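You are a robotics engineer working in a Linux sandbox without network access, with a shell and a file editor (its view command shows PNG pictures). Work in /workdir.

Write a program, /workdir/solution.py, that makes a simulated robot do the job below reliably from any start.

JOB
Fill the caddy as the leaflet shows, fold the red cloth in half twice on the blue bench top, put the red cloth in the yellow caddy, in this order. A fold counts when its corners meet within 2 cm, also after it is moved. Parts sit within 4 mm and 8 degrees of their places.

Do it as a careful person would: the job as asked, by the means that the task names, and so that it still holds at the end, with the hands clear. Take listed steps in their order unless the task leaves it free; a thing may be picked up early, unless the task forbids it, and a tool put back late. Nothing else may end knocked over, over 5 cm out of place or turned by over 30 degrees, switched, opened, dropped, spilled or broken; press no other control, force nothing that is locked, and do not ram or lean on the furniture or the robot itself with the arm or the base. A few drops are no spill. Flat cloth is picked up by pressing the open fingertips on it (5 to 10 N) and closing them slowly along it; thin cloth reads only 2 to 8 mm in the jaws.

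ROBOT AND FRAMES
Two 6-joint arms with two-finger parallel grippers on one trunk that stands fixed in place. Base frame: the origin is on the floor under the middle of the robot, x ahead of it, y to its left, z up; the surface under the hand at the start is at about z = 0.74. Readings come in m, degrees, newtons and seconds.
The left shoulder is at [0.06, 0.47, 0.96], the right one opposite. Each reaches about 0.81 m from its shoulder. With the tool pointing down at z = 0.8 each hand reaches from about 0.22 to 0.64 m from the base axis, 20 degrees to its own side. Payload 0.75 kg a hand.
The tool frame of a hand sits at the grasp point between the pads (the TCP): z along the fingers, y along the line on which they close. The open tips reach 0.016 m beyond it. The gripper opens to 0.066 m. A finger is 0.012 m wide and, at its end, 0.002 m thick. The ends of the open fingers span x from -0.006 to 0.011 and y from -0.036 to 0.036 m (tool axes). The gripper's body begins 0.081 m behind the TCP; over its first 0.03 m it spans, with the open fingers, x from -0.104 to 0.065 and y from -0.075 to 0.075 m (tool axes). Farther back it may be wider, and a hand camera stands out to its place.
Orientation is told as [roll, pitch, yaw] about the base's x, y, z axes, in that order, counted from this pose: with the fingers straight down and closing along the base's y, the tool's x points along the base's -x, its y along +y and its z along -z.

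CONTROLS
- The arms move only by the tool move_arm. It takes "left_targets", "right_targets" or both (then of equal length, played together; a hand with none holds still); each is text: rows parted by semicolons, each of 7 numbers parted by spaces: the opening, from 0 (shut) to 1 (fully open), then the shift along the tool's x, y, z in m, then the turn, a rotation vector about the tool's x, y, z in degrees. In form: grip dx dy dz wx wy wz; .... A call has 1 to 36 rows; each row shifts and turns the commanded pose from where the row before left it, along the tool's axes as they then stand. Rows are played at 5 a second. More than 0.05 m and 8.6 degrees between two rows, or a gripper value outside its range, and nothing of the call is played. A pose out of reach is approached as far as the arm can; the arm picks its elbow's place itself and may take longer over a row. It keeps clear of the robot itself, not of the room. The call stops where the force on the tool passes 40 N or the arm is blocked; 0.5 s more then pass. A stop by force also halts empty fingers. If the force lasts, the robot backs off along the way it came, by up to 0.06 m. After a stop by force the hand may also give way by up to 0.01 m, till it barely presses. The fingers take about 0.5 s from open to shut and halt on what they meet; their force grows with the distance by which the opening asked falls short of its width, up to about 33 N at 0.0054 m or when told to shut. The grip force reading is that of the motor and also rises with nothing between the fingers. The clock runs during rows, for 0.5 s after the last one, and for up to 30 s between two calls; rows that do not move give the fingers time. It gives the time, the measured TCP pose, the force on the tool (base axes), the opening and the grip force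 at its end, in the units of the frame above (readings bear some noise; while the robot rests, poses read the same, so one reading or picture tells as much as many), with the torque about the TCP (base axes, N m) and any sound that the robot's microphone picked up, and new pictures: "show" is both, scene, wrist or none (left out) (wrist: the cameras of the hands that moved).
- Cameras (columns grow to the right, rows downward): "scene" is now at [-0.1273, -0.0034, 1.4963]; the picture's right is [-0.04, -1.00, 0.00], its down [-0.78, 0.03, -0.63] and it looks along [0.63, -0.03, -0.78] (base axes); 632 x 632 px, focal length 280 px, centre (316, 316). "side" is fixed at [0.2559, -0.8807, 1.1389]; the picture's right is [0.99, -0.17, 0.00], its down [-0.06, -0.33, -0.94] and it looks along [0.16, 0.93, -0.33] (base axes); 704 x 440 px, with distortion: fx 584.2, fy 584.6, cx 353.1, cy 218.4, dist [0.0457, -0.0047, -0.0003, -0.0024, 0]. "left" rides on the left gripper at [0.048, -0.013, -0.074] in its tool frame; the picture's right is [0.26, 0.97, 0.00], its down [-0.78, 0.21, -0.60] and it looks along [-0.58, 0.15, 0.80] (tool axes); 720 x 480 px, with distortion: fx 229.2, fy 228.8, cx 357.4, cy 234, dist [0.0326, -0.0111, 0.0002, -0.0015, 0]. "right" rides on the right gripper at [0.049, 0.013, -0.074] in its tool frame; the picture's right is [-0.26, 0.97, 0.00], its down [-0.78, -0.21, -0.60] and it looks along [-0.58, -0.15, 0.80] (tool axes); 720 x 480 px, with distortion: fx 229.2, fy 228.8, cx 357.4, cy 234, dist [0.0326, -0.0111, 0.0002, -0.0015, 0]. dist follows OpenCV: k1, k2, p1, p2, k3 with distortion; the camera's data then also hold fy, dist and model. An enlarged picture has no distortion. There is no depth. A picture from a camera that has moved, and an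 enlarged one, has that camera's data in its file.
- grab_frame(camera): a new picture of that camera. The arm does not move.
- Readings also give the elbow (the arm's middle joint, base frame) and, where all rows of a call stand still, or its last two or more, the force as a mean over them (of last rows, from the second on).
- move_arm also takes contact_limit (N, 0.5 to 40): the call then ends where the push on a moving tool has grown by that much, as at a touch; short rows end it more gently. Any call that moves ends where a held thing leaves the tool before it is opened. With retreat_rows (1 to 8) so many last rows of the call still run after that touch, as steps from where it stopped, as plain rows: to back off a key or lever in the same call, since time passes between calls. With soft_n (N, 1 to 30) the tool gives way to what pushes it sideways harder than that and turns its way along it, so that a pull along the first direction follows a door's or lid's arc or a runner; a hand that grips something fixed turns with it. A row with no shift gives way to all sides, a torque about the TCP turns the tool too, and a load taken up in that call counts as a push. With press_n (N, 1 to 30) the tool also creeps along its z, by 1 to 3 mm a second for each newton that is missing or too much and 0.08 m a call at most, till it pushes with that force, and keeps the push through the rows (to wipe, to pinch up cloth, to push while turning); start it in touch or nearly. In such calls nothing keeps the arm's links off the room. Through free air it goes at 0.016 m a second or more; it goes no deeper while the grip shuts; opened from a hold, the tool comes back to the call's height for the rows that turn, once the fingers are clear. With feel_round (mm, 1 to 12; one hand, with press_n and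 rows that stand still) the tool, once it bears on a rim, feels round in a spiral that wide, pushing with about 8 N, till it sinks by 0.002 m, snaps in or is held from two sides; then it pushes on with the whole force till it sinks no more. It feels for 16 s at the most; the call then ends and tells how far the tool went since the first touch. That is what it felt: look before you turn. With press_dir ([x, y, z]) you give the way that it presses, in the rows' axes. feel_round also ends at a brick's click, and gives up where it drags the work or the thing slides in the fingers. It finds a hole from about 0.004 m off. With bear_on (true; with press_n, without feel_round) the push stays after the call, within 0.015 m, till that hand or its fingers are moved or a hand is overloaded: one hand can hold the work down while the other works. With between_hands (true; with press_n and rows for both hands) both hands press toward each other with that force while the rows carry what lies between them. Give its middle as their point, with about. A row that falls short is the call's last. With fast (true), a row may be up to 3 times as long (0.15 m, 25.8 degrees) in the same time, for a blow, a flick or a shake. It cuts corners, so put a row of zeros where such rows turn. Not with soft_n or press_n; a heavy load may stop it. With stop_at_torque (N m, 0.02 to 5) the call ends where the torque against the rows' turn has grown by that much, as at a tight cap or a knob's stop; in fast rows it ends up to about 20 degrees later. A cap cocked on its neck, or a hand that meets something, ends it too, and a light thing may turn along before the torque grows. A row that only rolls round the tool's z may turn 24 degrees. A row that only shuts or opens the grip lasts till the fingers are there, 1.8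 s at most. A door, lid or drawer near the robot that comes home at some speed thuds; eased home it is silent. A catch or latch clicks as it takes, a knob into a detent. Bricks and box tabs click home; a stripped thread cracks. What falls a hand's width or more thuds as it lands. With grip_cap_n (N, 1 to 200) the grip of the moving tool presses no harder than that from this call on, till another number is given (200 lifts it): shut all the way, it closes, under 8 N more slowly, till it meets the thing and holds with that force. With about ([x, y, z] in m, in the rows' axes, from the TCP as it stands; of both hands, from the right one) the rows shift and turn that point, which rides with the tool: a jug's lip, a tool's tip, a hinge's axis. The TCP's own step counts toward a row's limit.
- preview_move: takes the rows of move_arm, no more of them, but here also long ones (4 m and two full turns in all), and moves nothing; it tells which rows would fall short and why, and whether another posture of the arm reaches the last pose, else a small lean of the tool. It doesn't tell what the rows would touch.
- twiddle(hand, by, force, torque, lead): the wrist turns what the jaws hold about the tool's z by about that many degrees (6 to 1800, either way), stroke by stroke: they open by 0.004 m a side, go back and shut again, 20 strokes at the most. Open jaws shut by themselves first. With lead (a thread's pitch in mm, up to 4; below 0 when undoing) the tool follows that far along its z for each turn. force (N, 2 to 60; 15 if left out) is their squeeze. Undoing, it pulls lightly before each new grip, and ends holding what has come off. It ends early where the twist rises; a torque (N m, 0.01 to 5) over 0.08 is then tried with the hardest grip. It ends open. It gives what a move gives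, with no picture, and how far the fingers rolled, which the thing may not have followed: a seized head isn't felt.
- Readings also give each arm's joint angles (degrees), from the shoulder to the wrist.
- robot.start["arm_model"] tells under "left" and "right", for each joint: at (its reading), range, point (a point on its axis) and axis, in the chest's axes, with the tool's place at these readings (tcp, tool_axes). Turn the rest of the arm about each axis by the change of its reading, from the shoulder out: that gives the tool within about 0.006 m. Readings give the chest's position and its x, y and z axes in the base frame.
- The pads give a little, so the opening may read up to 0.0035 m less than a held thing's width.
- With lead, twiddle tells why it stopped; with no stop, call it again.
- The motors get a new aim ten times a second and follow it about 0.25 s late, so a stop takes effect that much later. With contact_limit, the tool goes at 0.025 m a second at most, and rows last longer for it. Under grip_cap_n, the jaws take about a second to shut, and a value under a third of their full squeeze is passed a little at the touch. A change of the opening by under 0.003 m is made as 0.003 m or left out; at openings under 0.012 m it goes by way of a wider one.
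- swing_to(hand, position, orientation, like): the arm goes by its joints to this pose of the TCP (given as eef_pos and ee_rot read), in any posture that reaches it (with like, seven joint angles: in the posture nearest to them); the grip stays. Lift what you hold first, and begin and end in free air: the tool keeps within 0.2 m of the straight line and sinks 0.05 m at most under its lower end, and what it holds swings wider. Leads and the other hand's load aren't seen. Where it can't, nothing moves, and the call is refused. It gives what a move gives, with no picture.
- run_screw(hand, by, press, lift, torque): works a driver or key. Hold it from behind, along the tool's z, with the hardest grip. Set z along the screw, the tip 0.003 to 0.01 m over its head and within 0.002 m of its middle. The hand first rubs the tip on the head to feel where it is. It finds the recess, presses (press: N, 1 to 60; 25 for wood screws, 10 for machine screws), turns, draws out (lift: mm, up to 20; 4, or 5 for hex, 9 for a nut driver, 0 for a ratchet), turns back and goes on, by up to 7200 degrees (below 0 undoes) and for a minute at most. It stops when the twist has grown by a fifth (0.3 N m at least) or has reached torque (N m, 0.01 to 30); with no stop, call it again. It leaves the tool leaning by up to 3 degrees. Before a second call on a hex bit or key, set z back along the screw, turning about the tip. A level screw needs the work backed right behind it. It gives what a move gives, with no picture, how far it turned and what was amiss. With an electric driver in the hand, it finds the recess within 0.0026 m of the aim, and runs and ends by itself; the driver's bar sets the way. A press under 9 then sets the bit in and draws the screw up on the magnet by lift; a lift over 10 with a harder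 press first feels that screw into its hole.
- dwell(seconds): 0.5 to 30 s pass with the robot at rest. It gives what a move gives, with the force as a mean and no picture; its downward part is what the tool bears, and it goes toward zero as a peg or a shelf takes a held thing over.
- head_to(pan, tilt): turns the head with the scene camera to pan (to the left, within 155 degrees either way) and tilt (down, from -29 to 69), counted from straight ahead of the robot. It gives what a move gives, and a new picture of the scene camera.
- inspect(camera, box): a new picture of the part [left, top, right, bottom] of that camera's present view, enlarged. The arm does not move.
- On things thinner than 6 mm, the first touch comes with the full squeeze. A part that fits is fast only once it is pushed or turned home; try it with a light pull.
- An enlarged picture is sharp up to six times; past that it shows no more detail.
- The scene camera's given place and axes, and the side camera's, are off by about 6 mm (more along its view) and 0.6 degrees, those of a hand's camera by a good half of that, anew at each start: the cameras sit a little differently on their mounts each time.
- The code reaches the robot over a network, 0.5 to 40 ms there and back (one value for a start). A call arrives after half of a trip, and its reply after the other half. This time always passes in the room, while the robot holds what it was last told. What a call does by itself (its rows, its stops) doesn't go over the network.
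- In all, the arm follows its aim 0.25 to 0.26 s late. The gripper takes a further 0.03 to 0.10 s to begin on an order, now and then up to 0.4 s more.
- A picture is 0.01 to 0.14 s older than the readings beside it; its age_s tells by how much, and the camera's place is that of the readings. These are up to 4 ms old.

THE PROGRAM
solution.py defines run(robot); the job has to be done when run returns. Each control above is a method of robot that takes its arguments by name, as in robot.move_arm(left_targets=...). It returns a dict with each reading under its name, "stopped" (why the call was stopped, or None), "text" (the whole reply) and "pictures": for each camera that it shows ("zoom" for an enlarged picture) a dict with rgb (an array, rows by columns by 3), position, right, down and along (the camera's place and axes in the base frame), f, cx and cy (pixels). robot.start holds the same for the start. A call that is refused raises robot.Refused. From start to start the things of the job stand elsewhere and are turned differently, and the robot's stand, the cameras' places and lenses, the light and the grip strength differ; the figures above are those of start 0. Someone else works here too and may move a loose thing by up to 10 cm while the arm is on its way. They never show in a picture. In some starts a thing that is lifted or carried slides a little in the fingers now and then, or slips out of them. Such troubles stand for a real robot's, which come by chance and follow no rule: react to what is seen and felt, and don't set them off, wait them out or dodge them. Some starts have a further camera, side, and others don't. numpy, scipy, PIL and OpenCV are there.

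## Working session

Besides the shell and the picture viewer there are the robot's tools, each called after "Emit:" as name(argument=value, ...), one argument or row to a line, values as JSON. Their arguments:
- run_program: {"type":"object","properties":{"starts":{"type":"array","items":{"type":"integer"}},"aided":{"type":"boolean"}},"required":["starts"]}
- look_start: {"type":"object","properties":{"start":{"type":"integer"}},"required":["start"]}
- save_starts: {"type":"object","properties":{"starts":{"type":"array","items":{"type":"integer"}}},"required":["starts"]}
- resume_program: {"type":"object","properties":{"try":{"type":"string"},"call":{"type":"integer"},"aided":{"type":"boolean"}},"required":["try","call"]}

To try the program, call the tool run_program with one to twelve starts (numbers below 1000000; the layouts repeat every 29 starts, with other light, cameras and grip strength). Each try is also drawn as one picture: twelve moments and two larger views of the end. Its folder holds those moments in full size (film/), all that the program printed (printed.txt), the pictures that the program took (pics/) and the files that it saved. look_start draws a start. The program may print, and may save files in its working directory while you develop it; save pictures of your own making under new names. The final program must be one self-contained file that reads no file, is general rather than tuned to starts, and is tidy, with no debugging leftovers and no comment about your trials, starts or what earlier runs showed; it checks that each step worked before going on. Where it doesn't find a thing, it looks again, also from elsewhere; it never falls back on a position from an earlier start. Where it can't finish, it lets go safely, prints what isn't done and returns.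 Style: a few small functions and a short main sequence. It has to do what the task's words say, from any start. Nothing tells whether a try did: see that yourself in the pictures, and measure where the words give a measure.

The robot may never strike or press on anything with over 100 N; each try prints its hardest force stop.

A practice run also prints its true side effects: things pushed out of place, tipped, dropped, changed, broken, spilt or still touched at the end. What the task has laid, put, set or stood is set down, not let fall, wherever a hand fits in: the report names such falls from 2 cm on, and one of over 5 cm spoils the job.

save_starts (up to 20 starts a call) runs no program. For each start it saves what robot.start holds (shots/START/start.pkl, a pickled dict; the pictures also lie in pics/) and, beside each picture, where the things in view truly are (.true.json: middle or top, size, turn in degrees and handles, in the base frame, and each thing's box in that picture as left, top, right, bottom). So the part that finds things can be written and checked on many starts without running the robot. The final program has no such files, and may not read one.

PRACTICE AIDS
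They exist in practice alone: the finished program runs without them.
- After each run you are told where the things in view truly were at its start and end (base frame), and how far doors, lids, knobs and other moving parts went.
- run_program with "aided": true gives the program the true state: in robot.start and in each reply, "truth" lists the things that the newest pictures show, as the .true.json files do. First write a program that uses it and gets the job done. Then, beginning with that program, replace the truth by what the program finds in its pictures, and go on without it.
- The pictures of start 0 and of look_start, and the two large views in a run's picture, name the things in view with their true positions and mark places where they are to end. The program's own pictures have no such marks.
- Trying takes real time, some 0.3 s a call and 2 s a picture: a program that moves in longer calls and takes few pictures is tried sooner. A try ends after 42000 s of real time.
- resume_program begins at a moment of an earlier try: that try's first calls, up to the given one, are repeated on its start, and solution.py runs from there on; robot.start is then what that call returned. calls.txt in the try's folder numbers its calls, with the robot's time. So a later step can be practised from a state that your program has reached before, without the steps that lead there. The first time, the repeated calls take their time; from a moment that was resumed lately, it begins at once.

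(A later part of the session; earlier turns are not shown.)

```bash
cd /workdir && cat src/n1.py && wc -l src/[a-g]_*.py && cat src/f_fold.py
```

```text
def iron(cell,poses,inboard):
    for arm,pose in poses.items():
        pose=arm.eased(shifted(pose,np.cross(pose[:3,1],UP)*inboard))
        arm.swing(arm.eased(shifted(pose,UP*.08)))
        arm.jaws(0.2)
        arm.settle(shifted(pose,UP*.03),.003)
        arm.press(pose,8)
        cell.play({arm:[(shifted(arm.aim,UP*0.0002*(i%2)),x) for i,x in enumerate(np.linspace(.25,1,10))]})
        rise(arm)
def show(cell,tag,depth):
    c=see_cloth(cell); o=own(cell); print('R',tag,mm(depth-c.sides),mm([.299-norm(o[0]-o[3]),.299-norm(o[1]-o[2])]),TRUTH['red cloth']['top_z']); cv2.imwrite(f'r_{cell.reply["time_s"]:06.0f}_{tag}.png',c.view.rgb[...,::-1].astype(np.uint8))
@guarded
def run(robot):
    cell,k=begin(robot); cell.caddy=shifted(cell.caddy,-EY*.3); depth=see_cloth(cell).depth; V['poff']={'left':.011*(-1)**k}; lean=23; n=0
    for attempt in range(5):
        cloth=smoothed(cell,depth if n==0 else 0)
        poses=middle_poses(cell,cloth,lean)
        if any(p is None for p in poses.values()): draw_near(cell,cloth); lean+=10; continue
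        for arm,pose in poses.items(): hover(arm,pose,cloth)
        align(cell.left, poses[cell.left], cloth, (poses[cell.left] @ TIP)[:3, 3] - cloth.leftward * 0.035, cloth.ahead)
        cell.left.move(shifted(poses[cell.left], UP * 0.06)); cell.cloth=cloth
        nip(cell,poses); ok=pinched_evenly(cell,cloth,depth,.035); n+=1; V['poff']={}
        if n==3 or n>1 and ok: break
        unpinch(cell); show(cell,'un',depth)
        iron(cell,poses,0); show(cell,'i0',depth)
        iron(cell,poses,.04); show(cell,'i1',depth)
   114 src/a_base.py
   161 src/b_item.py
   283 src/b_view.py
   399 src/c_arm.py
   395 src/d_fill.py
   121 src/e_haul.py
   433 src/f_fold.py
   110 src/g_main.py
  2016 total
# ---------------------------------------------------------------- handling the cloth

EX, EY = np.eye(3)[:2]
CREASE = 0.023                      # how much cloth stands above the fingertips in a pinch
CLEARANCE = 0.0105                  # between the bench's edge and fingertips that grip what hangs over it


def box_round(points, margin):
    return list(itertools.product(*zip(np.min(points, 0) - margin, np.max(points, 0) + margin)))


def see_cloth(cell):
    """The cloth in an enlarged scene picture, with the arms aside."""
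    cell.clear()
    view = cell.scene(box_round(Cloth(cell.turn_head(20)).outline, 0.04))
    cloth_truth(cell,'see',Cloth(view)) #DEV
    return Cloth(view)


def hover(arm, pose, cloth):
    """Go over a pose on the cloth, and measure the hand's place on the cloth's outline."""
    arm.swing(arm.eased(shifted(pose, UP * 0.13)))
    arm.jaws(1)
    view = arm.look()
    eye, information, met = cloth.fit(view)
    print('sight',arm.side,met.sum(),len(met),(gap(arm.eye(),eye)*U).round(1),cloth.shows(view)) #DEV
    if met.sum() >= 25 and norm(gap(view.pose, eye)[:3]) < 0.03:
        arm.doubt[[12, 13], [12, 13]] += 0.003 ** 2
        arm.learn_eye(eye, information)
    elif not cloth.shows(view):
        raise Trouble("the cloth isn't where it was")


def align(arm, pose, cloth, point, *ways):
    """Look closely at the cloth's sides that lie these ways from a point on it, with the hand turned as in
    the pose, and correct the arm's place by them."""
    rims = np.array([cloth.rim(point, way) for way in ways])
    over = arm.eased(frame(pose[:3, :3], rims.mean(0)) @ frame(origin=(-0.035, *0.06 * pose[2, 1:3])) @ inv(TIP))
    arm.swing(arm.eased(shifted(over, UP * 0.07)))
    arm.jaws(0)
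    arm.move(over)
    seen = Cloth(arm.look(box_round(rims, np.array([0.04, 0.04, 0]))))
    shift = sum(rim - seen.rim(rim - way * 0.022, way) for rim, way in zip(rims, ways))
    print('align',mm(shift)) #DEV
    if norm(shift) > 0.02:
        raise Trouble("the cloth isn't where it was")
    arm.errors = arm.errors + np.r_[np.zeros(12), shift, 0]
    arm.jaws(1)


def rise(arm):
    """Take the push off the bench and go up."""
    arm.cell.play({arm: [(shifted(arm.aim, UP * lift), arm.grip) for lift in (0.02, 0.04)]})
    arm.move(arm.eased(shifted(arm.hand(), UP * 0.1)))


def slide(arm, cloth, start, *goals):
    """Press the open fingertips on the cloth and slide it along the bench."""
    hover(arm, start, cloth)
    arm.press(start, 4)
    arm.move(*goals, step=0.015, press_n=7)
    say(arm,'slid',goals[-1]) #DEV
    rise(arm)


def clench(cell, arms):
    """Shut the fingers on cloth; where they halt with a weak grip, shut them anew."""
    cell.play({arm: [(arm.aim, 0)] for arm in arms}, grip_cap_n=200)
    for slack in (0.03, 0.05, 0.015, 0.08):
        weak = [arm for arm in arms if arm.reading("gripper_force") < 14]
        if weak:
            print('FIRM',[(a.reading('finger_gap'),a.reading('gripper_force')) for a in weak]) #DEV
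            cell.play({arm: [(arm.aim, arm.reading("finger_gap") / 0.066 + slack), (arm.aim, 0)] for arm in weak})


def slip_out(arm, way):
    """Let go of cloth that lies on the lower finger: that one stays, then slides out along a way."""
    across = arm.hand()[:3, 1] * np.sign(arm.hand()[2, 1])
    arm.cell.play({arm: [(shifted(arm.aim, across * 0.033 * x), x) for x in (0.2, 0.3, 0.4)]})
    hand = arm.hand()
    arm.move(*(arm.eased(shifted(hand, way * out + UP * up)) for out, up in ((0.035, 0.004), (0.055, 0.03), (0.06, 0.12))),
             step=0.015)


def pat(arm, point):
    """Press down a corner of the folded cloth, as its top layer may have curled up in the fingers."""
    pose = arm.eased(tip_pose(point, arm.bearing(point)))
    cloth_truth(arm.cell,'prepat',pic=True,F=frame(origin=point)) #DEV
    arm.grip = 0.1
    arm.move(arm.eased(shifted(pose, UP * 0.1)), arm.eased(shifted(pose, UP * 0.03)))
    arm.settle(arm.eased(shifted(pose, UP * 0.025)), 0.003, 2)
    arm.move(pose, step=0.006)
    say(arm,'pat',pose); cloth_truth(arm.cell,'pat',pic=True,F=frame(origin=arm.tip())) #DEV
    rise(arm)
    arm.park()


# ---------------------------------------------------------------- the first fold

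def pinch_pose(arm, point, yaw, most):
    """The pose for a pinch that leans no more than the arm needs; None if that is more than `most` degrees."""
    poses = (tip_pose(point, yaw, tilt) for tilt in rad(np.arange(6, most, 2)))
    return next((pose for pose in poses if arm.stretch(pose) < 0.572), None)


def right_limit(cell):
    """The y to which the cloth is brought for the right hand, which has to stay clear of the filled caddy."""
    tall = max(seat(cell.caddy, part)[1, 3] for part in PARTS)
    return max(0.0, caddy_corners(cell.caddy)[:, 1].max() + 0.04, tall + 0.13)


def fold_place(cell, cloth):
    """Where the middle of the cloth is to lie, so that both hands reach it."""
    return np.array([np.clip(cloth.middle[0] - 0.02, 0.395, 0.41), right_limit(cell) + cloth.width / 2, BENCH + 0.001])


def draw_near(cell, cloth):
    """Slide the flat cloth by its right edge to where the right hand reaches it."""
    start = cloth.rim(cloth.middle, -cloth.leftward) + cloth.leftward * 0.03 - UP * 0.001
    goal = fold_place(cell, cloth) - EY * (cloth.width / 2 - 0.03)
    slide(cell.left, cloth, tip_pose(start, heading(-cloth.leftward)), tip_pose(goal, -np.pi / 2))


def middle_poses(cell, cloth, most):
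    """For each hand, its pose for a pinch at its end of the cloth's middle line; None if out of reach."""
    poses = {}
    for arm, near, far, side, inset in ((cell.left, 0, 3, 1, 0.0125), (cell.right, 1, 2, -1, 0.01)):
        outward, farward = cloth.leftward * side, unit(cloth.corners[far] - cloth.corners[near])
        point = cloth.corners[[near, far]].mean(0) - outward * 0.036
        point = (cloth.rim(point, farward) + cloth.rim(point, -farward)) / 2 - farward * 0.0015 * side
        point = point + farward*V.get('poff',{}).get(arm.side,0) #DEV
        poses[arm] = pinch_pose(arm, cloth.rim(point, outward) - outward * inset - UP * 0.001, heading(-outward), most)
    return poses


def straddle(arm, pose):
    """Press the open fingertips on the cloth, anew if they land astray. Gives the aim without the push."""
    point, across = (pose @ TIP)[:3, 3], pose[:3, 1]
    arm.jaws(0.85, grip_cap_n=200)
    for within in (0.003, 0.003, np.inf):
        light = arm.press(pose, 8)
        astray = (arm.tip() - point) @ across
        print('astray',arm.side[0],mm(astray)) #DEV
        if abs(astray) < within:
            return light
        arm.cell.play({arm: [(shifted(light, UP * 0.012), arm.grip)]})
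        pose = shifted(pose, -across * astray / 2)


def nip(cell, poses):
    """Close the pressing fingertips of both hands slowly along the cloth."""
    light = {arm: straddle(arm, pose) for arm, pose in poses.items()}
    A=ab(cell,poses); land_note(cell,poses) #DEV
    cell.play({arm: [(shifted(arm.aim, -UP * 0.0002 * (i % 2)), x) for i, x in enumerate(np.linspace(0.785, 0.18, 10))]
               for arm in poses})
    cell.play({arm: [(light[arm], 0.18), (shifted(light[arm], UP * 0.0005), 0.18)] for arm in poses})
    clench(cell, poses)
    pinch_note(cell,poses,A) #DEV


def kinked(view, cloth):
    """Whether the ridge between the hands has a kink: its steep flanks show pale."""
    onward, across = np.mgrid[-0.05:0.05:0.001, -0.14:0.14:0.001, :1][:2]
    red = redness(sample(view.rgb, view.pixel(cloth.middle + onward * cloth.ahead + across * cloth.leftward)))
    print('kinks',np.sum(red < 0.65 * np.median(red))) #DEV
    return np.sum(red < 0.65 * np.median(red)) >= 300


def pinched_evenly(cell, cloth, depth, most):
    """Whether both hands hold the same ridge of cloth, and have drawn the near corners in by a finger's travel at most."""
    view = cell.scene(box_round(cloth.outline, 0.04))
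    drawn = [(cloth.corner(near, view) - cloth.corners[3 - near]) @ cloth.ahead + depth for near in (0, 1)]
    print('drawn',mm(drawn)) #DEV
    return (not kinked(view, cloth) and drawn[0] > 0.012 and max(drawn) < most
            and min(arm.reading("finger_gap") for arm in cell.arms) >= 0.0014)


def unpinch(cell):
    """Open the fingers along the cloth, and go up."""
    cell.play({arm: [(shifted(arm.loaded(arm.aim, -UP * 6), UP * 0.0002 * (i % 2)), x)
                     for i, x in enumerate(np.linspace(0, 1, 12))] for arm in cell.arms})
    for arm in cell.arms:
        rise(arm)


def smoothed(cell, depth):
    """The cloth as it lies once its far half has drawn out any ridge, and drawn all of it from behind the robot's chest."""
    cloth = see_cloth(cell)
    for _ in range(2):
        ridges = np.maximum(depth - cloth.sides, 0.243 - cloth.corners[:2, 0].min())
        print('ridges',mm(ridges)) #DEV
        if ridges.max() < 0.011 or cloth.corners[:, 0].max() > 0.58:
            break
        side = np.clip((ridges[0] - ridges[1]) / ridges.max() * 2, -1, 1)
        point = cloth.middle + cloth.ahead * 0.075 + cloth.leftward * 0.13 * side
        arm, way = min(cell.arms, key=lambda arm: norm(point - arm.shoulder)), cloth.ahead * (ridges.max() + 0.012)
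        goal = arm.eased(tip_pose(point + way, heading(way)))
        slide(arm, cloth, shifted(goal, -way), goal)
        cloth = see_cloth(cell)
    return cloth


def lay_in_half(cell, cloth, poses):
    """Lift the cloth by its middle line, so that it hangs in two halves, and draw it over the bench toward the robot."""
    left, right = ((pose @ TIP)[:3, 3] for pose in poses.values())
    start = frame(turn(UP * heading(np.cross(left - right, UP))), (left + right) / 2)
    half = cloth.depth / 2
    hang, goal = half - CREASE, frame(origin=(0.335, *fold_place(cell, cloth)[1:]))
    rolls, slack = {cell.left: rad(30), cell.right: rad(45)}, {cell.left: -0.003, cell.right: 0.003}

    def go(*stops):
        cell.move({arm: [arm.eased(line @ nudge([x, slack[arm], z, 0, -rolls[arm] * roll, 0]) @ inv(start) @ poses[arm])
                         for line, x, z, roll in stops] for arm in poses}, step=0.02)

    for height in (0.02, half / 2, half + 0.02):
        go((start, 0, height, 0))
    for x, roll in ((0.085, 0), (0.145, 0.55), (0.2, 1)):
        go((goal, x, half + 0.02, roll))
    lnote(cell,'hang') #DEV
    go(*((goal, x, hang * height, roll) for x, height, roll in
         ((0.2, 1.08, 1), (0.165, 0.94, 1), (0.125, 0.82, 0.8), (0.088, 0.63, 0.65), (0.054, 0.41, 0.5),
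          (0.024, 0.2, 0.4), (0, 0.063, 0.33))))
    lnote(cell,'down') #DEV
    cell.play({arm: [(arm.aim, 0.25), (arm.aim, 0.45)] for arm in poses})
    go((goal, -0.04, 0.012, 0.33), (goal, -0.045, 0.04, 0.33), (goal, -0.04, 0.13, 0.33))


def first_fold(cell, depth):
    """Fold the far half of the cloth, which is that deep, on the near half."""
    lean = 23
    for attempt in range(8):
        cloth = smoothed(cell, depth)
        poses = middle_poses(cell, cloth, lean)
        if any(pose is None for pose in poses.values()):
            draw_near(cell, cloth)
            lean += 10
            continue
        for arm, pose in poses.items():
            hover(arm, pose, cloth)
        align(cell.left, poses[cell.left], cloth, (poses[cell.left] @ TIP)[:3, 3] - cloth.leftward * 0.035, cloth.ahead)
        cell.left.move(shifted(poses[cell.left], UP * 0.06))
        cell.cloth=cloth #DEV
        nip(cell, poses)
        if pinched_evenly(cell, cloth, depth, 0.033 + 0.003 * attempt):
            return lay_in_half(cell, cloth, poses)
        unpinch(cell)
    raise Trouble("the fingers don't get hold of the cloth's middle")


# ---------------------------------------------------------------- gripping the cloth at the bench's edge

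# Where and how the left hand grips: its x on the bench's edge; how far the cloth is turned there; the hand's yaw, tilt and
# roll on the cloth; how far that hangs over; the left and right corner of its open side, and how far ahead of that side the
# grip is; from where the lower finger comes in; the least thickness of all the layers. Each has a form for a far edge.
EdgeGrip = collections.namedtuple("EdgeGrip", "x skew yaw tilt roll overhang corners inset outward least")
END_GRIP = EdgeGrip(0.39, 0, 0, 0, rad(-38), 0.0365, (3, 2), -0.06, (0, 0.035, 0), 0.0019)
CORNER_GRIP = EdgeGrip(0.375, 0, rad(45), 0, rad(-57), 0.038, (0, 1), 0.028, (-0.052, 0.019, 0), 0.003)
FAR_GRIPS = {END_GRIP: END_GRIP._replace(x=0.33, skew=rad(24), tilt=rad(28), inset=-0.04),
             CORNER_GRIP: CORNER_GRIP._replace(x=0.335, yaw=rad(55), tilt=rad(15), roll=rad(-54))}


class Brink:
    """The bench's left edge, over which the folded cloth is slid so that a finger gets under it."""

    def __init__(self, cell, grip):
        """Find the edge; measure the cloth while it lies flat; feel for the edge with the hand turned as it will grip."""
        self.cell, self.arm, cloth = cell, cell.left, see_cloth(cell)
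        xs, start = np.arange(grip.x - 0.06, grip.x + 0.1, 0.004), cloth.outline[:, 1].max()
        ys = find_brink(cell.scene(), xs, np.arange(start - 0.06, 1.1, 0.001)) + np.arange(-0.03, 0.03, 0.001)
        self.y = find_brink(cell.scene([(xs[0], ys[0], BENCH), (xs[-1], ys[-1], BENCH)]), xs, ys)
        print('brink',round(self.y,4)) #DEV
        self.grip = grip = FAR_GRIPS[grip] if self.y > 0.82 else grip
        self.axes = tip_pose(np.zeros(3), grip.yaw, grip.tilt, grip.roll)[:3, :3]
        left, right = map(cloth.corner, grip.corners)
        self.length = norm(left - right)
        self.offset = inv(self.anchor(cloth)) @ on_bench(left, heading(left - right) - np.pi / 2)
        self.errors = self.feel()

    def anchor(self, cloth):
        """What hangs over droops, so the cloth's place is measured at its right corner."""
        return cloth.side_frame(self.grip.corners[1], self.length - 0.05)

    def feel(self):
        """Touch the bench's top and its side with shut fingers. Gives the arm's errors there."""
        arm, x, axes = self.arm, self.grip.x, turn(UP * self.grip.skew) @ self.axes
        top, side = (frame(axes, point - way * (np.abs(way @ axes[:, :2]) @ [0.006, 0.002])) @ inv(TIP)
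                     for way, point in ((-UP, (x, self.y - 0.025, BENCH)), (-EY, (x, self.y, BENCH - 0.012))))
        arm.swing(arm.eased(shifted(top, UP * 0.1)))
        arm.jaws(0)
        arm.doubt[[13, 14], [13, 14]] += 0.005 ** 2
        self.cell.play({arm: [(arm.press(top, 4), 0)]})
        arm.move(shifted(top, UP * 0.02), shifted(side, EY * 0.021 + UP * 0.032), step=0.02)
        try:
            arm.move(shifted(side, EY * 0.021), step=0.01)
        except Trouble:
            arm.errors[13] -= 0.012     # the fingers have come down on the top
            raise
        self.cell.play({arm: [(shifted(arm.press(side, 2, -EY), EY * 0.012), 0)]})
        say(arm,'off',shifted(side,EY*.012)) #DEV
        arm.move(arm.eased(shifted(side, EY * 0.012 + UP * 0.12)), step=0.02)
        arm.jaws(1)
        return arm.errors

    def slide_out(self):
        """Slide the cloth till its left side hangs over. Gives the cloth and a frame at its left corner."""
        goal = on_bench((self.grip.x, self.y + self.grip.overhang), self.grip.skew) @ frame(origin=-EX * self.grip.inset)
        for slack in np.linspace(1, 1.8, 5):
            cloth = see_cloth(self.cell)
            corner = self.anchor(cloth) @ self.offset
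            print('edge',(gap(goal,corner)*U).round(1)[[0,1,5]],round(self.length,3)); inF(self.cell,'edge',corner) #DEV
            miss = gap(corner, goal)[[0, 1, 5]]
            if np.all(np.abs(miss) / (0.02, 0.004, rad(4)) < slack):
                return cloth, corner
            lead = self.grip.overhang + 0.03 if miss[1] > 0 else self.length - 0.04     # pushed cloth would buckle
            touch = tip_pose((apply(inv(corner), cloth.middle)[0], -lead, 0.003), -np.pi / 2)
            slide(self.arm, cloth, corner @ touch, shifted(goal @ touch, EY * 0.0025 * np.sign(miss[1])))
        raise Trouble("the cloth doesn't slide to the bench's edge")

    def tab(self, corner):
        """How much of the overhanging cloth comes between the fingers."""
        return (apply(corner, EX * self.grip.inset)[1] - self.y - CLEARANCE) / corner[1, 1]

    def take(self, cloth, corner):
        """Grip all the overhanging layers from above and below. The lower finger rises as the jaws close,
        and keeps off the bench while it could catch under its top."""
        arm, inset, outward = self.arm, self.grip.inset, corner[:3, :3] @ self.grip.outward
        shut = corner @ frame(self.axes, (inset, -self.tab(corner), 0)) @ inv(TIP)

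        def opened(back, height, opening):
            lower = outward * back + UP * height + EY * np.interp(height, (-0.028, -0.02), (0.0045, 0))
            return shifted(shut, lower + shut[:3, 1] * np.sign(shut[2, 1]) * opening / 2)

        arm.errors, under = self.errors, 0.015 - 0.066 * abs(shut[2, 1])
        align(arm, shut, cloth, apply(corner, (inset, -self.grip.overhang - 0.025, 0.002)), -corner[:3, 0] * np.sign(inset))
        arm.move(arm.eased(opened(1, 0.03, 0.066)), arm.eased(opened(1, under, 0.066)), step=0.02)
        try:
            arm.move(opened(0, under, 0.066), step=0.015)
            arm.settle(opened(0, under, 0.066), 0.002, 2)
            say(arm,'under',opened(0, under, 0.066)) #DEV
            stages = np.linspace((under, 0.066), (0.002, 0.016), 9)[1:]
            self.cell.play({arm: list(zip(arm.aims([opened(0, *stage) for stage in stages]), stages[:, 1] / 0.066))})
            clench(self.cell, [arm])
            say(arm,'shut',opened(0,.002,.016)); inF(self.cell,'shut',corner,1); intool(arm) #DEV
            if arm.reading("finger_gap") < self.grip.least:
                raise Trouble("the fingers haven't got all the layers of the cloth")
        except Trouble:
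            arm.grip = 1
            arm.move(opened(0, under, 0.066), *(arm.eased(opened(1, height, 0.066)) for height in (under, 0.03)), step=0.015)
            raise


# ---------------------------------------------------------------- the second fold

def second_fold(cell, brink):
    """Take the left end of the once folded cloth by its faces and lay it over on the right end."""
    arm, inset, length, (cloth, strip) = cell.left, brink.grip.inset, brink.length, brink.slide_out()
    radius = length / 2 - brink.tab(strip)

    def over(across, height, roll, drift=np.zeros(3)):
        point = (inset, -length / 2 - across * radius, height * radius)
        return arm.eased(shifted(strip @ tip_pose(point, 0, brink.grip.tilt, rad(roll)), drift))

    def moved():
        return cloth.corner(1, cell.scene(box_round(cloth.corners[1:2], 0.05))) - cloth.corner(1)

    align(arm, over(1, 0, 45), cloth, apply(strip, (-0.035, 0.035 - length, 0.002)), strip[:3, 0], -strip[:3, 1])
    landing = arm.errors
    arm.move(shifted(arm.hand(), UP * 0.07))
    brink.take(cloth, strip)
    drawn_in = np.clip(moved() @ strip[:3, :3], -0.004, 0.004)      # by the closing fingers
    offset = strip[:3, :3] @ (drawn_in * [-1, 2, 0] + [0.004, brink.y + 0.007 - arm.tip()[1], 0])
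    ascent = [over(-0.97, 0.08, -38), over(-0.88, 0.22, -38), over(-0.6, 0.42, -20), over(-0.3, 0.48, 5), over(0, 0.48, 30)]
    arm.move(*ascent, step=0.02)
    print('apex',arm.reading("finger_gap")) #DEV
    if arm.reading("finger_gap") < brink.grip.least:
        arm.move(*ascent[::-1], step=0.02)
        slip_out(arm, EY)
        raise Trouble("a layer of the cloth has slipped out of the fingers")
    print('switch',(gap(arm.hand(),arm.hand(None,landing))*U).round(1)) #DEV
    arm.errors = landing
    arm.move(over(0.3, 0.44, 45), over(0.55, 0.38, 45), over(0.75, 0.3, 45), step=0.02)
    drift = moved()
    print('offset',mm(offset)) #DEV
    for across, height in ((0.88, 0.22), (0.96, 0.16), (1, 0.09), (1, 0.09)):
        print('drift',mm(drawn_in),mm(drift+offset),round(length,3)); across<.9 and inF(cell,'mid',strip) #DEV
        arm.move(over(across, height, 45, drift + offset), step=0.015)
        drift += strip[:3, 1] * (strip[:3, 1] @ (moved() - drift))     # the lower half may be pulled along
    arm.settle(over(1, 0.09, 45, drift + offset), 0.002, 2)
    print('drift',mm(drawn_in),mm(drift+offset),round(length,3)); say(arm,'laid',over(1, 0.09, 45, drift + offset)); inF(cell,'laid',strip,1) #DEV
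    slip_out(arm, -strip[:3, 1])
    pat(arm, apply(strip, (-0.024, 0.014 - length, 0.003)) + drift)
    inF(cell,'fold2',strip,1) #DEV


# ---------------------------------------------------------------- putting the cloth in the caddy

def turn_cloth(cell):
    """Turn the twice folded cloth round on the spot, so that its open corner becomes the near left one."""
    cloth = see_cloth(cell)
    middle = cloth.middle + UP * 0.003
    slide(cell.left, cloth, tip_pose(middle, heading(cloth.leftward)),
          *(tip_pose((0.42, *middle[1:]), yaw) for yaw in (0, -np.pi / 2)))


def lay_in(cell, brink, errors):
    """Lift the folded cloth by its open corner, let it hang, and lay it out in the bay, where the arm has these errors."""
    arm, (cloth, packet) = cell.left, brink.slide_out()
    size = np.array([cloth.depth, -brink.length, 0])
    brink.take(cloth, packet)
    held = inv(packet) @ arm.hand() @ TIP
    way, length = unit((size - held[:3, 3]) * [1, 1, 0]), norm((size - held[:3, 3])[:2]) - 0.008

    def over(corner, onward, height, lean=-29):
        axes = turn(np.cross(way, UP) * rad(lean)) @ held[:3, :3]
        return arm.eased(corner @ frame(axes, held[:3, 3] * [1, 1, 0] + (way * onward + UP * height) * length) @ inv(TIP))

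    arm.move(*(over(packet, *stop) for stop in ((0, 0.05, 0), (0.085, 0.25, -5), (0.25, 0.55, -13), (0.47, 0.8, -20),
                                                 (0.68, 0.97, -26), (0.76, 1.2))), step=0.02)
    cloth_truth(cell,'hang',pic=True); intool(arm) #DEV
    overview(cell)
    arm.errors = errors
    place = cell.caddy @ frame(origin=BAY + (0.009, -0.006, 0) - size / 2)
    if V.get('bench'): place=on_bench((.45,.12))@frame(origin=-size/2) #DEV
    arm.move(shifted(over(packet, 0.76, 1.55), -EY * 0.1), over(place, 0.3, 1.55), over(place, 0.8, 1.45),
             over(place, 0.82, 1.1))
    cloth_truth(cell,'over',pic=True,F=place) #DEV
    arm.move(*(over(place, onward, height) for onward, height in
               ((0.8, 0.98), (0.72, 0.9), (0.55, 0.72), (0.33, 0.5), (0.13, 0.27), (0, 0.07))), step=0.015)
    say(arm,'laid',over(place,0,.07)); cloth_truth(cell,'laid',pic=True,F=place) #DEV
    slip_out(arm, -place[:3, :3] @ way)
    pat(arm, apply(place, (0.02, -0.03, 0.003)))
    cloth_truth(cell,'in',pic=True,F=place) #DEV
```

```bash
cd /workdir && cat src/a_base.py src/c_arm.py | grep -v '#DEV'
```

```text
"""Fill the sampling caddy, fold the cloth twice and lay it in the caddy.

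Poses are 4 x 4 matrices in the base frame; lengths are in metres.
"""
import collections
import contextlib
import itertools
import re

import cv2
import numpy as np
from scipy.spatial.transform import Rotation

inv, norm, rad = np.linalg.inv, np.linalg.norm, np.radians
UP = np.array([0.0, 0.0, 1.0])
DOWN = np.diag([-1.0, 1.0, -1.0])   # the tool's axes with the fingers straight down
TIP = np.array([[1, 0, 0, 0.0025], [0, 1, 0, 0], [0, 0, 1, 0.016], [0, 0, 0, 1]])   # between the fingertips
BENCH = 0.74
RIM = 0.034                         # height of the caddy's block of holes
WALL = 0.0255                       # height of the caddy's walls
FLOOR = 0.005                       # height of the caddy's floor
BAY = np.array([-0.028, 0, FLOOR])  # the middle of the caddy's open bay
HOLES = {                           # x, y and radius in the caddy's frame, as the leaflet shows
    "red": (0.1, -0.099, 0.0185), "green": (0.1, -0.052, 0.0185),
    "blue": (0.1, -0.005, 0.0185), "purple": (0.1, 0.042, 0.0185),
    "spirit": (0.1, 0.079, 0.0134), "thermometer": (0.0825, 0.109, 0.0077),
    "marker": (0.1175, 0.109, 0.0077)}


class Trouble(Exception):
    """A step did not work."""


# ---------------------------------------------------------------- geometry

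def turn(vector):
    return Rotation.from_rotvec(vector).as_matrix()


def frame(axes=np.eye(3), origin=(0, 0, 0)):
    pose = np.eye(4)
    pose[:3, :3], pose[:3, 3] = axes, origin
    return pose


def nudge(step):
    """The pose of a shift and a rotation vector."""
    return frame(turn(step[3:6]), step[:3])


def twist(pose):
    return np.r_[pose[:3, 3], Rotation.from_matrix(pose[:3, :3]).as_rotvec()]


def apply(pose, points):
    return np.asarray(points) @ pose[:3, :3].T + pose[:3, 3]


def apply_each(poses, edges):
    return np.einsum("kij,snj->skni", poses[:, :3, :3], edges) + poses[:, None, :3, 3]


def shifted(pose, by):
    return frame(pose[:3, :3], pose[:3, 3] + by)


def gap(start, goal):
    """Shift and rotation vector from one pose to another, in base axes."""
    return np.r_[(goal - start)[:3, 3], twist(goal @ inv(start))[3:]]


def blend(start, goal, share):
    step = gap(start, goal) * share
    return frame(turn(step[3:]) @ start[:3, :3], start[:3, 3] + step[:3])


def unit(vector):
    return vector / (norm(vector, axis=-1, keepdims=True) + 1e-12)


def heading(vector):
    return np.arctan2(vector[1], vector[0])


def along(angle):
    return np.array([np.cos(angle), np.sin(angle), 0.0])


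def tool_pose(point, yaw, tilt=0.0):
    """The fingers lean from straight down toward `yaw` and close level, across it."""
    return frame(turn(UP * yaw) @ turn([0, -tilt, 0]) @ DOWN, point)


def tip_pose(point, yaw, tilt=0.0, roll=0.0):
    """The same with the fingertips at the point, and rolled about the level line along `yaw`."""
    return frame(turn(along(yaw) * roll) @ tool_pose(point, yaw, tilt)[:3, :3], point) @ inv(TIP)


def leaned(pose, spin):
    """A tool's pose turned about its fingertips."""
    tips = pose @ TIP
    return frame(turn(spin) @ tips[:3, :3], tips[:3, 3]) @ inv(TIP)


def on_bench(point, yaw=0.0):
    return frame(turn(UP * yaw), (point[0], point[1], BENCH))


def slopes(function, at):
    """The value of a function and its Jacobian."""
    value = function(at)
    return value, np.stack([(function(at + 1e-5 * e) - value) / 1e-5 for e in np.eye(len(at))], 1)


# ---------------------------------------------------------------- the arms

JOINTS = [0, 1, 3, 4, 5, 6]
STRETCH = 0.588                     # the wrist's greatest working distance from the shoulder
STIFFNESS = np.array([43, 150, 130, 10, 37, 10])   # of the joints, N m per radian
WRIST = 0.2                         # from the wrist to the TCP


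class Arm:
    """One arm. It learns how the true hand differs from the readings and makes up for friction."""

    def __init__(self, cell, side):
        self.cell, self.side = cell, side
        model, chest = cell.reply["arm_model"][side], np.array(cell.reply["chest position"])
        self.pivots = np.array(model["point"])[JOINTS] + chest
        self.axes = unit(np.array(model["axis"])[JOINTS])
        self.zero = rad(model["at"])[JOINTS]
        self.limits = rad(model["range"])[JOINTS]
        self.rest = frame(Rotation.from_matrix(np.transpose(model["tool_axes"])).as_matrix(), model["tcp"] + chest)
        self.shoulder = self.pivots[1]
        self.aim = self.read()
        self.mount = inv(self.aim) @ cell.lenses[side].told
        # Errors: six joint offsets, the camera's mount, and the arm's place in the scene camera's frame.
        self.errors = np.zeros(16)
        self.doubt = np.diag(np.square([0.01, 0.012, 0.02, 0.04, 0.03, 0.04, *MOUNT_SPREAD, 0.011, 0.011, 0.002, 0.01]))
        self.leaning = np.zeros(6)  # the way each joint moved last
        self.stopped = False
        self.grip = 1.0
        self.held = None            # the pose of a held part in the tool's frame

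    def reading(self, name):
        return self.cell.reply[f"{self.side}_{name}"]

    def read(self):
        axes = Rotation.from_euler("xyz", self.reading("ee_rot"), degrees=True).as_matrix()
        return frame(axes @ DOWN, self.reading("eef_pos"))

    def chain(self, angles):
        """The tool's pose at these joint angles, and its Jacobian."""
        pose, pivots, axes = np.eye(4), [], []
        for pivot, axis, spin in zip(self.pivots, self.axes, turn(self.axes * (angles - self.zero)[:, None])):
            pivots.append(apply(pose, pivot))
            axes.append(pose[:3, :3] @ axis)
            pose = pose @ frame(spin, pivot - spin @ pivot)
        pose = pose @ self.rest
        return pose, np.c_[np.cross(axes, pose[:3, 3] - pivots), axes].T

    def solve(self, goal, angles):
        """Joint angles near the given ones that reach the goal, or come within a centimetre of it."""
        for damping in np.repeat([1e-6, 1e-3], 30):
            pose, jacobian = self.chain(angles)
            miss = gap(pose, goal)
            if norm(miss) < 2e-5:
                return angles
            step = np.linalg.solve(jacobian.T @ jacobian + damping * np.eye(6), jacobian.T @ miss)
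            angles = angles + step * min(1, 0.3 / norm(step))
        if norm(miss) > 0.01:
            raise Trouble(f"the {self.side} hand can't reach {goal[:3, 3].round(2)}")
        return angles

    def angles(self):
        return self.solve(self.read(), rad(self.reading("joint angles"))[JOINTS])

    def stand(self, errors):
        return frame(turn(UP * errors[15]), errors[12:15] + self.shoulder) @ frame(origin=-self.shoulder)

    def hand(self, angles=None, errors=None):
        """The true pose of the tool."""
        errors = self.errors if errors is None else errors
        return self.stand(errors) @ self.chain((self.angles() if angles is None else angles) + errors[:6])[0]

    def tip(self):
        return (self.hand() @ TIP)[:3, 3]

    def eye(self, angles=None, errors=None):
        """The true pose of the hand's camera."""
        return self.hand(angles, errors) @ self.mount @ nudge((self.errors if errors is None else errors)[6:12])

    def motors(self, goal, near):
        """The joint readings at which the tool truly is at the goal."""
        return self.solve(inv(self.stand(self.errors)) @ goal, near + self.errors[:6]) - self.errors[:6]

    def learn(self, mismatch, noise):
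        """Update the errors so that a measurement's mismatch shrinks (a Kalman step)."""
        miss, slope = slopes(mismatch, self.errors)
        gain = self.doubt @ slope.T @ inv(slope @ self.doubt @ slope.T + noise)
        self.errors = self.errors - gain @ miss
        self.doubt = self.doubt - gain @ slope @ self.doubt + np.diag([1e-6] * 6 + [0] * 10)

    def learn_eye(self, eye, information):
        angles = self.angles()
        self.learn(lambda errors: twist(inv(eye) @ self.eye(angles, errors)),
                   inv(information + np.eye(6)) + np.diag(np.repeat([0.0008, 0.0025], 3) ** 2))

    def lag(self, angles, leaning):
        """How far the joints rest from their aims, by weight and by friction."""
        lever = norm(self.chain(angles)[0][:2, 3] - self.shoulder[:2]) - 0.05 * abs(np.sin(angles[[1, 2, 4]].sum()))
        sag = np.array([0, 2.8 * lever, 0.35, 0, 0, 0])
        return rad(sag - leaning * np.array([0.13, 0.15 + 1.8 * lever, 0.55, 0.2, 0.3, 0.25]))

    def bearing(self, point):
        return heading(point - self.shoulder)

    def stretch(self, pose):
        return norm(pose[:3, 3] - WRIST * pose[:3, 2] - self.shoulder)

    def reaches(self, pose):
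        return self.stretch(pose) <= STRETCH

    def bend(self, pose):
        """The sine of the angle by which the tool points below the forearm; near 0 the wrist would spin."""
        wrist = pose[:3, 3] - WRIST * pose[:3, 2] - self.shoulder
        slope = np.arcsin(wrist[2] / norm(wrist)) - np.arccos(min(norm(wrist) / 0.6, 1))
        return unit(wrist[:2]) @ pose[:2, 2] * np.sin(slope) - pose[2, 2] * np.cos(slope)

    def least_tilt(self, point):
        """The least lean from straight down with which the tool reaches a point (inf: it can't)."""
        return next((tilt for tilt in rad(np.arange(0, 71, 2))
                     if self.reaches(tool_pose(point, self.bearing(point), tilt))), np.inf)

    def raised(self, pose, height):
        """A pose lifted by some height, and drawn toward the shoulder as far as the arm needs."""
        pose = shifted(pose, UP * height)
        while not self.reaches(pose):
            pose = shifted(pose, -0.005 * along(self.bearing(pose[:3, 3])))
        return pose

    def eased(self, pose):
        """A pose leaned about its fingertips as far as the arm needs to reach it."""
        axis = unit(np.cross(pose[:3, 2], pose[:3, 3] - self.shoulder))
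        for angle in rad(np.arange(70)):
            if self.reaches(leaned(pose, axis * angle)):
                return leaned(pose, axis * angle)
        raise Trouble(f"the {self.side} hand can't reach {pose[:3, 3].round(2)}")

    def aims(self, path):
        """The poses to command so that the tool truly follows a path."""
        angles = self.angles()
        bias = 0 if self.stopped else angles - self.solve(self.aim, angles) - self.lag(angles, self.leaning)
        aims = []
        for pose in path:
            ahead = self.motors(pose, angles)
            self.leaning = np.where(np.abs(ahead - angles) > rad(0.04), np.sign(ahead - angles), self.leaning)
            angles = ahead
            aims.append(self.chain(angles - self.lag(angles, self.leaning) - bias)[0])
        return aims

    def move(self, *goals, **options):
        return self.cell.move({self: goals}, **options)

    def settle(self, goal, within=0.002, tries=4):
        for _ in range(tries):
            if norm(gap(self.hand(), goal) * np.repeat([1, 0.1], 3)) < within:
                break
            self.move(goal)

    def jaws(self, *openings, **options):
        """Work the fingers, one row for each opening, while the tool stays."""
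        return self.cell.play({self: [(self.aim, opening) for opening in openings]}, **options)

    def loaded(self, aim, force):
        """The aim with which the soft joints push by a further force."""
        angles = self.solve(aim, self.angles())
        return self.chain(angles + force @ self.chain(angles)[1][:3] / STIFFNESS)[0]

    def press(self, pose, newtons, way=-UP):
        """Bear on the bench with the fingertips of a pose, learning where it is. Gives the aim without the push."""
        for _ in range(5):
            self.settle(shifted(pose, -way * 0.012), 0.003)
            self.move(pose, step=0.004)
            light = self.aim
            self.cell.play({self: [(self.loaded(light, way * newtons * share), self.grip) for share in (0.4, 0.7, 1, 1)]})
            angles, miss = self.angles(), (self.hand() - pose) @ TIP
            self.learn(lambda errors: way @ ((self.hand(angles, errors) - pose) @ TIP)[:3, 3:], [[0.001 ** 2]])
            if abs(way @ miss[:3, 3]) < 0.0025:
                return light
            self.cell.play({self: [(light, self.grip)]})
        raise Trouble(f"the {self.side} hand doesn't find the bench")

    def creep(self, point, shift):
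        """Shift a point of the tool by a few millimetres, without reversing the shoulder or elbow.
        Gives the shift that is due."""
        angles = self.angles()
        pose, jacobian = self.chain(angles + self.errors[:6])
        lever = jacobian[:3] + np.cross(jacobian[3:].T, pose[:3, :3] @ point).T
        step = np.linalg.solve(jacobian, [0, 0, shift[2], 0, 0, 0])
        onward = np.where(np.isin(range(6), (1, 2)) & (step * self.leaning < 0), 0, step)
        if 0.4 * shift[2] ** 2 < lever[2] @ onward * shift[2] < 2 * shift[2] ** 2:
            step = onward
        sideways = lever[:2, [0, 4]]
        step[[0, 4]] += np.linalg.solve(sideways.T @ sideways + 0.005 * np.eye(2), sideways.T @ (shift - lever @ step)[:2])
        before, self.leaning = self.leaning, np.where(np.abs(step) > rad(0.03), np.sign(step), self.leaning)
        slack = 0.8 * (self.lag(angles, before) - self.lag(angles, self.leaning))
        self.cell.play({self: [(self.chain(self.solve(self.aim, angles) + step + slack)[0], self.grip)]})
        return lever @ step

    def posture(self, goal):
        """The joint readings for a pose, with the elbow up and all joints within their ranges."""
        side = 1 if self.side == "left" else -1
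        bearing = self.bearing(goal[:3, 3])
        spin = (bearing - heading(goal[:3, 1]) + 1.5 * np.pi) % (2 * np.pi) - np.pi
        angles = self.motors(goal, np.array([-side * bearing, 0.4, 1.3, 0, 1.2, -side * spin]))
        if np.any(np.abs(angles - self.limits.mean(1)) > np.diff(self.limits)[:, 0] / 2 - rad(4)):
            raise Trouble(f"the {self.side} arm has no posture for {goal[:3, 3].round(2)}")
        return angles

    def manages(self, pose):
        """Whether the arm holds a pose with ease, its wrist well bent."""
        try:
            return 0.2 < self.stretch(pose) <= STRETCH and self.posture(pose)[4] > rad(18)
        except Trouble:
            return False

    def swing(self, goal):
        """Go through free air to a pose, by the joints; this also tells the arm's aim anew."""
        angles = self.posture(goal)
        self.leaning = np.sign(angles - self.angles())
        aim = self.chain(angles - self.lag(angles, self.leaning))[0]
        euler = Rotation.from_matrix(aim[:3, :3] @ DOWN).as_euler("xyz", degrees=True)
        try:
            self.cell.call("swing_to", hand=self.side, position=aim[:3, 3].tolist(), orientation=euler.tolist(),
                           like=np.insert(np.degrees(angles), 2, 0).tolist())
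            self.aim, self.stopped = aim, False
        except self.cell.robot.Refused:
            self.carry(goal)

    def carry(self, goal):
        """Go gently to a pose by the joints, never below the lower end."""
        start, end = self.angles(), self.posture(goal)
        count = int(np.abs(end - start).max() / rad(5)) + 2
        path = [self.hand(angles) for angles in np.linspace(start, end, count)]
        low = min(path[0][2, 3], goal[2, 3])
        self.move(*(shifted(pose, UP * max(0, low - pose[2, 3])) for pose in path[1:]))

    def park(self):
        side = 1 if self.side == "left" else -1
        aside = tool_pose((0.27, 0.62 * side, 1.08), rad(35 * side))
        if norm(gap(self.hand(), aside)[:3]) > 0.05:
            self.swing(aside)

    def look(self, points=None):
        """A picture of the hand's camera, enlarged on the points if any are given."""
        view = self.cell.picture(self.side, self.eye(), points)
        view.pose = self.eye()
        return view

    def sight_fingers(self):
        """Learn how the camera sits, from the open fingers in its picture. Tells whether they were seen clearly."""
        x, information, met = fit_fingers(self.look(), self.mount)
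        if met.mean() > 0.7:
            self.learn(lambda errors: errors[6:12] - x, inv(information + np.eye(6)) + np.diag(np.square(MOUNT_SPREAD / 6)))
        return met.mean() > 0.7

    def sight(self, fit, least, within, points=None):
        """Measure the camera's pose on the caddy; learn from it if enough edges are met and the pose is near enough."""
        view = self.look(points)
        eye, information, met = fit(view, self.cell.caddy)
        if met.sum() >= least and norm(gap(view.pose, eye)[:3]) < within:
            self.learn_eye(eye, information)


def short_rows(rows):
    """Each arm's list of (pose, opening), with long steps cut into those that a call allows."""
    short, aims = {arm: [] for arm in rows}, [arm.aim for arm in rows]
    for row in zip(*rows.values()):
        steps = [gap(aim, pose) for aim, (pose, _) in zip(aims, row)]
        parts = 1 + int(max(max(norm(step[:3]) / 0.049, norm(step[3:]) / rad(8.4)) for step in steps))
        for arm, aim, (pose, opening) in zip(rows, aims, row):
            short[arm] += [(blend(aim, pose, (i + 1) / parts), opening) for i in range(parts)]
        aims = [pose for pose, _ in row]
    return short


def row_text(aim, rows):
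    steps = [twist(inv(a) @ b) * np.repeat([1, 180 / np.pi], 3) for a, b in itertools.pairwise([aim, *(pose for pose, _ in rows)])]
    return ";".join(" ".join(f"{value:.5f}" for value in [opening, *step]) for step, (_, opening) in zip(steps, rows))


class Cell:
    """The robot and what it knows of the bench."""

    def __init__(self, robot):
        self.robot, self.reply = robot, robot.start
        self.lenses = {name: View(picture) for name, picture in robot.start["pictures"].items()}
        self.left, self.right = self.arms = [Arm(self, side) for side in ("left", "right")]
        self.scene_error = np.eye(4)
        self.caddy = None           # its pose
        self.home = None            # its pose before it is slid about

    def call(self, control, **arguments):
        reply = getattr(self.robot, control)(**arguments)
        if "left_eef_pos" in reply:
            self.reply = reply
        return reply

    def picture(self, camera, pose, points):
        if points is None:
            return View(self.call("grab_frame", camera=camera)["pictures"][camera])
        self.lenses[camera].pose = pose
        return View(self.call("inspect", camera=camera, box=self.lenses[camera].box(points))["pictures"]["zoom"])

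    def scene(self, points=None):
        """A picture of the scene camera, enlarged on the points if any are given."""
        view = self.picture("scene", self.scene_error @ self.lenses["scene"].told, points)
        view.pose = self.scene_error @ view.told
        return view

    def clear(self):
        """Take the empty hands out of the scene camera's view."""
        for arm in self.arms:
            if arm.grip > 0:
                arm.park()

    def turn_head(self, pan):
        """Turn the scene camera, which keeps the error of its mount. Gives its picture."""
        before, view = self.lenses["scene"].told, View(self.call("head_to", pan=pan, tilt=50)["pictures"]["scene"])
        self.scene_error = view.told @ inv(before) @ self.scene_error @ before @ inv(view.told)
        self.lenses["scene"], view.pose = view, self.scene_error @ view.told
        return view

    def play(self, rows, **options):
        """Command each arm's list of (pose, opening). Cloth that gathers in the fingers can end a call
        as if it had left them; then the rest is played anew."""
        for _ in range(20):
            rows = short_rows(rows)
            count = min(36, *map(len, rows.values()))
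            reply = self.call("move_arm", **options,
                              **{f"{arm.side}_targets": row_text(arm.aim, rows[arm][:count]) for arm in rows})
            stop = reply["stopped"]
            if any(float(miss) > 0.005 for miss in re.findall(r"short by ([\d.]+) m", reply["text"])):
                stop = "a hand has fallen short of its aim"
            for arm in rows:
                aim, arm.grip = rows[arm][count - 1]
                arm.aim, arm.stopped = arm.read() if stop else aim, bool(stop)
            if stop and ("left the tool" not in stop or any(arm.held is not None for arm in rows)):
                raise Trouble(stop)
            done = min(int(re.search(r"\d+", stop)[0]), count) - 1 if stop else count
            rows = {arm: todo[done:] for arm, todo in rows.items()}
            if not all(rows.values()):
                return
        raise Trouble("the cloth keeps slipping")

    def move(self, goals, step=0.035, **options):
        """Take arms together along straight lines through their lists of true poses."""
        paths, starts = {arm: [] for arm in goals}, [arm.hand() for arm in goals]
        for ends in zip(*goals.values()):
            steps = [gap(a, b) for a, b in zip(starts, ends)]
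            parts = 1 + int(max(max(norm(s[:3]) / step, norm(s[3:]) / rad(7)) for s in steps))
            for arm, a, b in zip(goals, starts, ends):
                paths[arm] += [blend(a, b, (i + 1) / parts) for i in range(parts)]
            starts = ends
        return self.play({arm: [(aim, arm.grip) for aim in arm.aims(path)] for arm, path in paths.items()}, **options)


def caddy_corners(caddy, margin=0.0):
    return apply(caddy, list(itertools.product((-0.13 - margin, 0.13 + margin), (-0.124 - margin, 0.124 + margin), (0, RIM))))


def survey(cell):
    """Find the caddy. The first time, the scene camera is levelled on it."""
    cell.clear()
    for pan in (0, -20, 20):
        with contextlib.suppress(Trouble):
            view = cell.scene(caddy_corners(spot_caddy(cell.turn_head(pan)), 0.05))
            seen = find_caddy(view)
            if cell.caddy is None:
                cell.caddy = on_bench(seen[:3, 3], heading(seen[:, 0]))
                cell.scene_error = cell.caddy @ inv(seen) @ cell.scene_error
            else:
                cell.caddy = on_bench(view.on_plane(view.pixel(seen[:3, 3]), BENCH), heading(seen[:, 0]))
            return
    raise Trouble("the caddy isn't seen")


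def calibrate(arm):
    """Look at the fingers, and at the caddy from several postures, to learn the arm's errors."""
    middle, mount_known = arm.cell.caddy[:3, 3], False
    bearing, distance = arm.bearing(middle), min(norm((middle - arm.shoulder)[:2]), 0.68)
    arm.jaws(1)
    for height, back, swerve, spin, margin in ((0.28, 0.1, 0, 0, 0.08), (0.2, 0.06, 0.12, -50, 0.05),
                                               (0.2, 0.06, -0.12, 50, 0.04), (0.24, 0.2, 0, 0, 0.04)):
        point = on_bench(arm.shoulder + along(bearing + swerve) * (distance - back))[:3, 3] + UP * height
        tilt = max(min(np.arctan2(norm((middle - point)[:2]), height) - rad(25), rad(36)), arm.least_tilt(point))
        arm.swing(arm.eased(tool_pose(point, heading(middle - point), tilt) @ frame(turn(UP * rad(spin)))))
        mount_known = mount_known or arm.sight_fingers()
        arm.sight(search_caddy, 140, 0.06, caddy_corners(arm.cell.caddy, margin))
    arm.park()


def recalibrate(arm):
    """The same after work elsewhere on the bench."""
    arm.doubt[range(12, 15), range(12, 15)] += 0.008 ** 2
    calibrate(arm)
```

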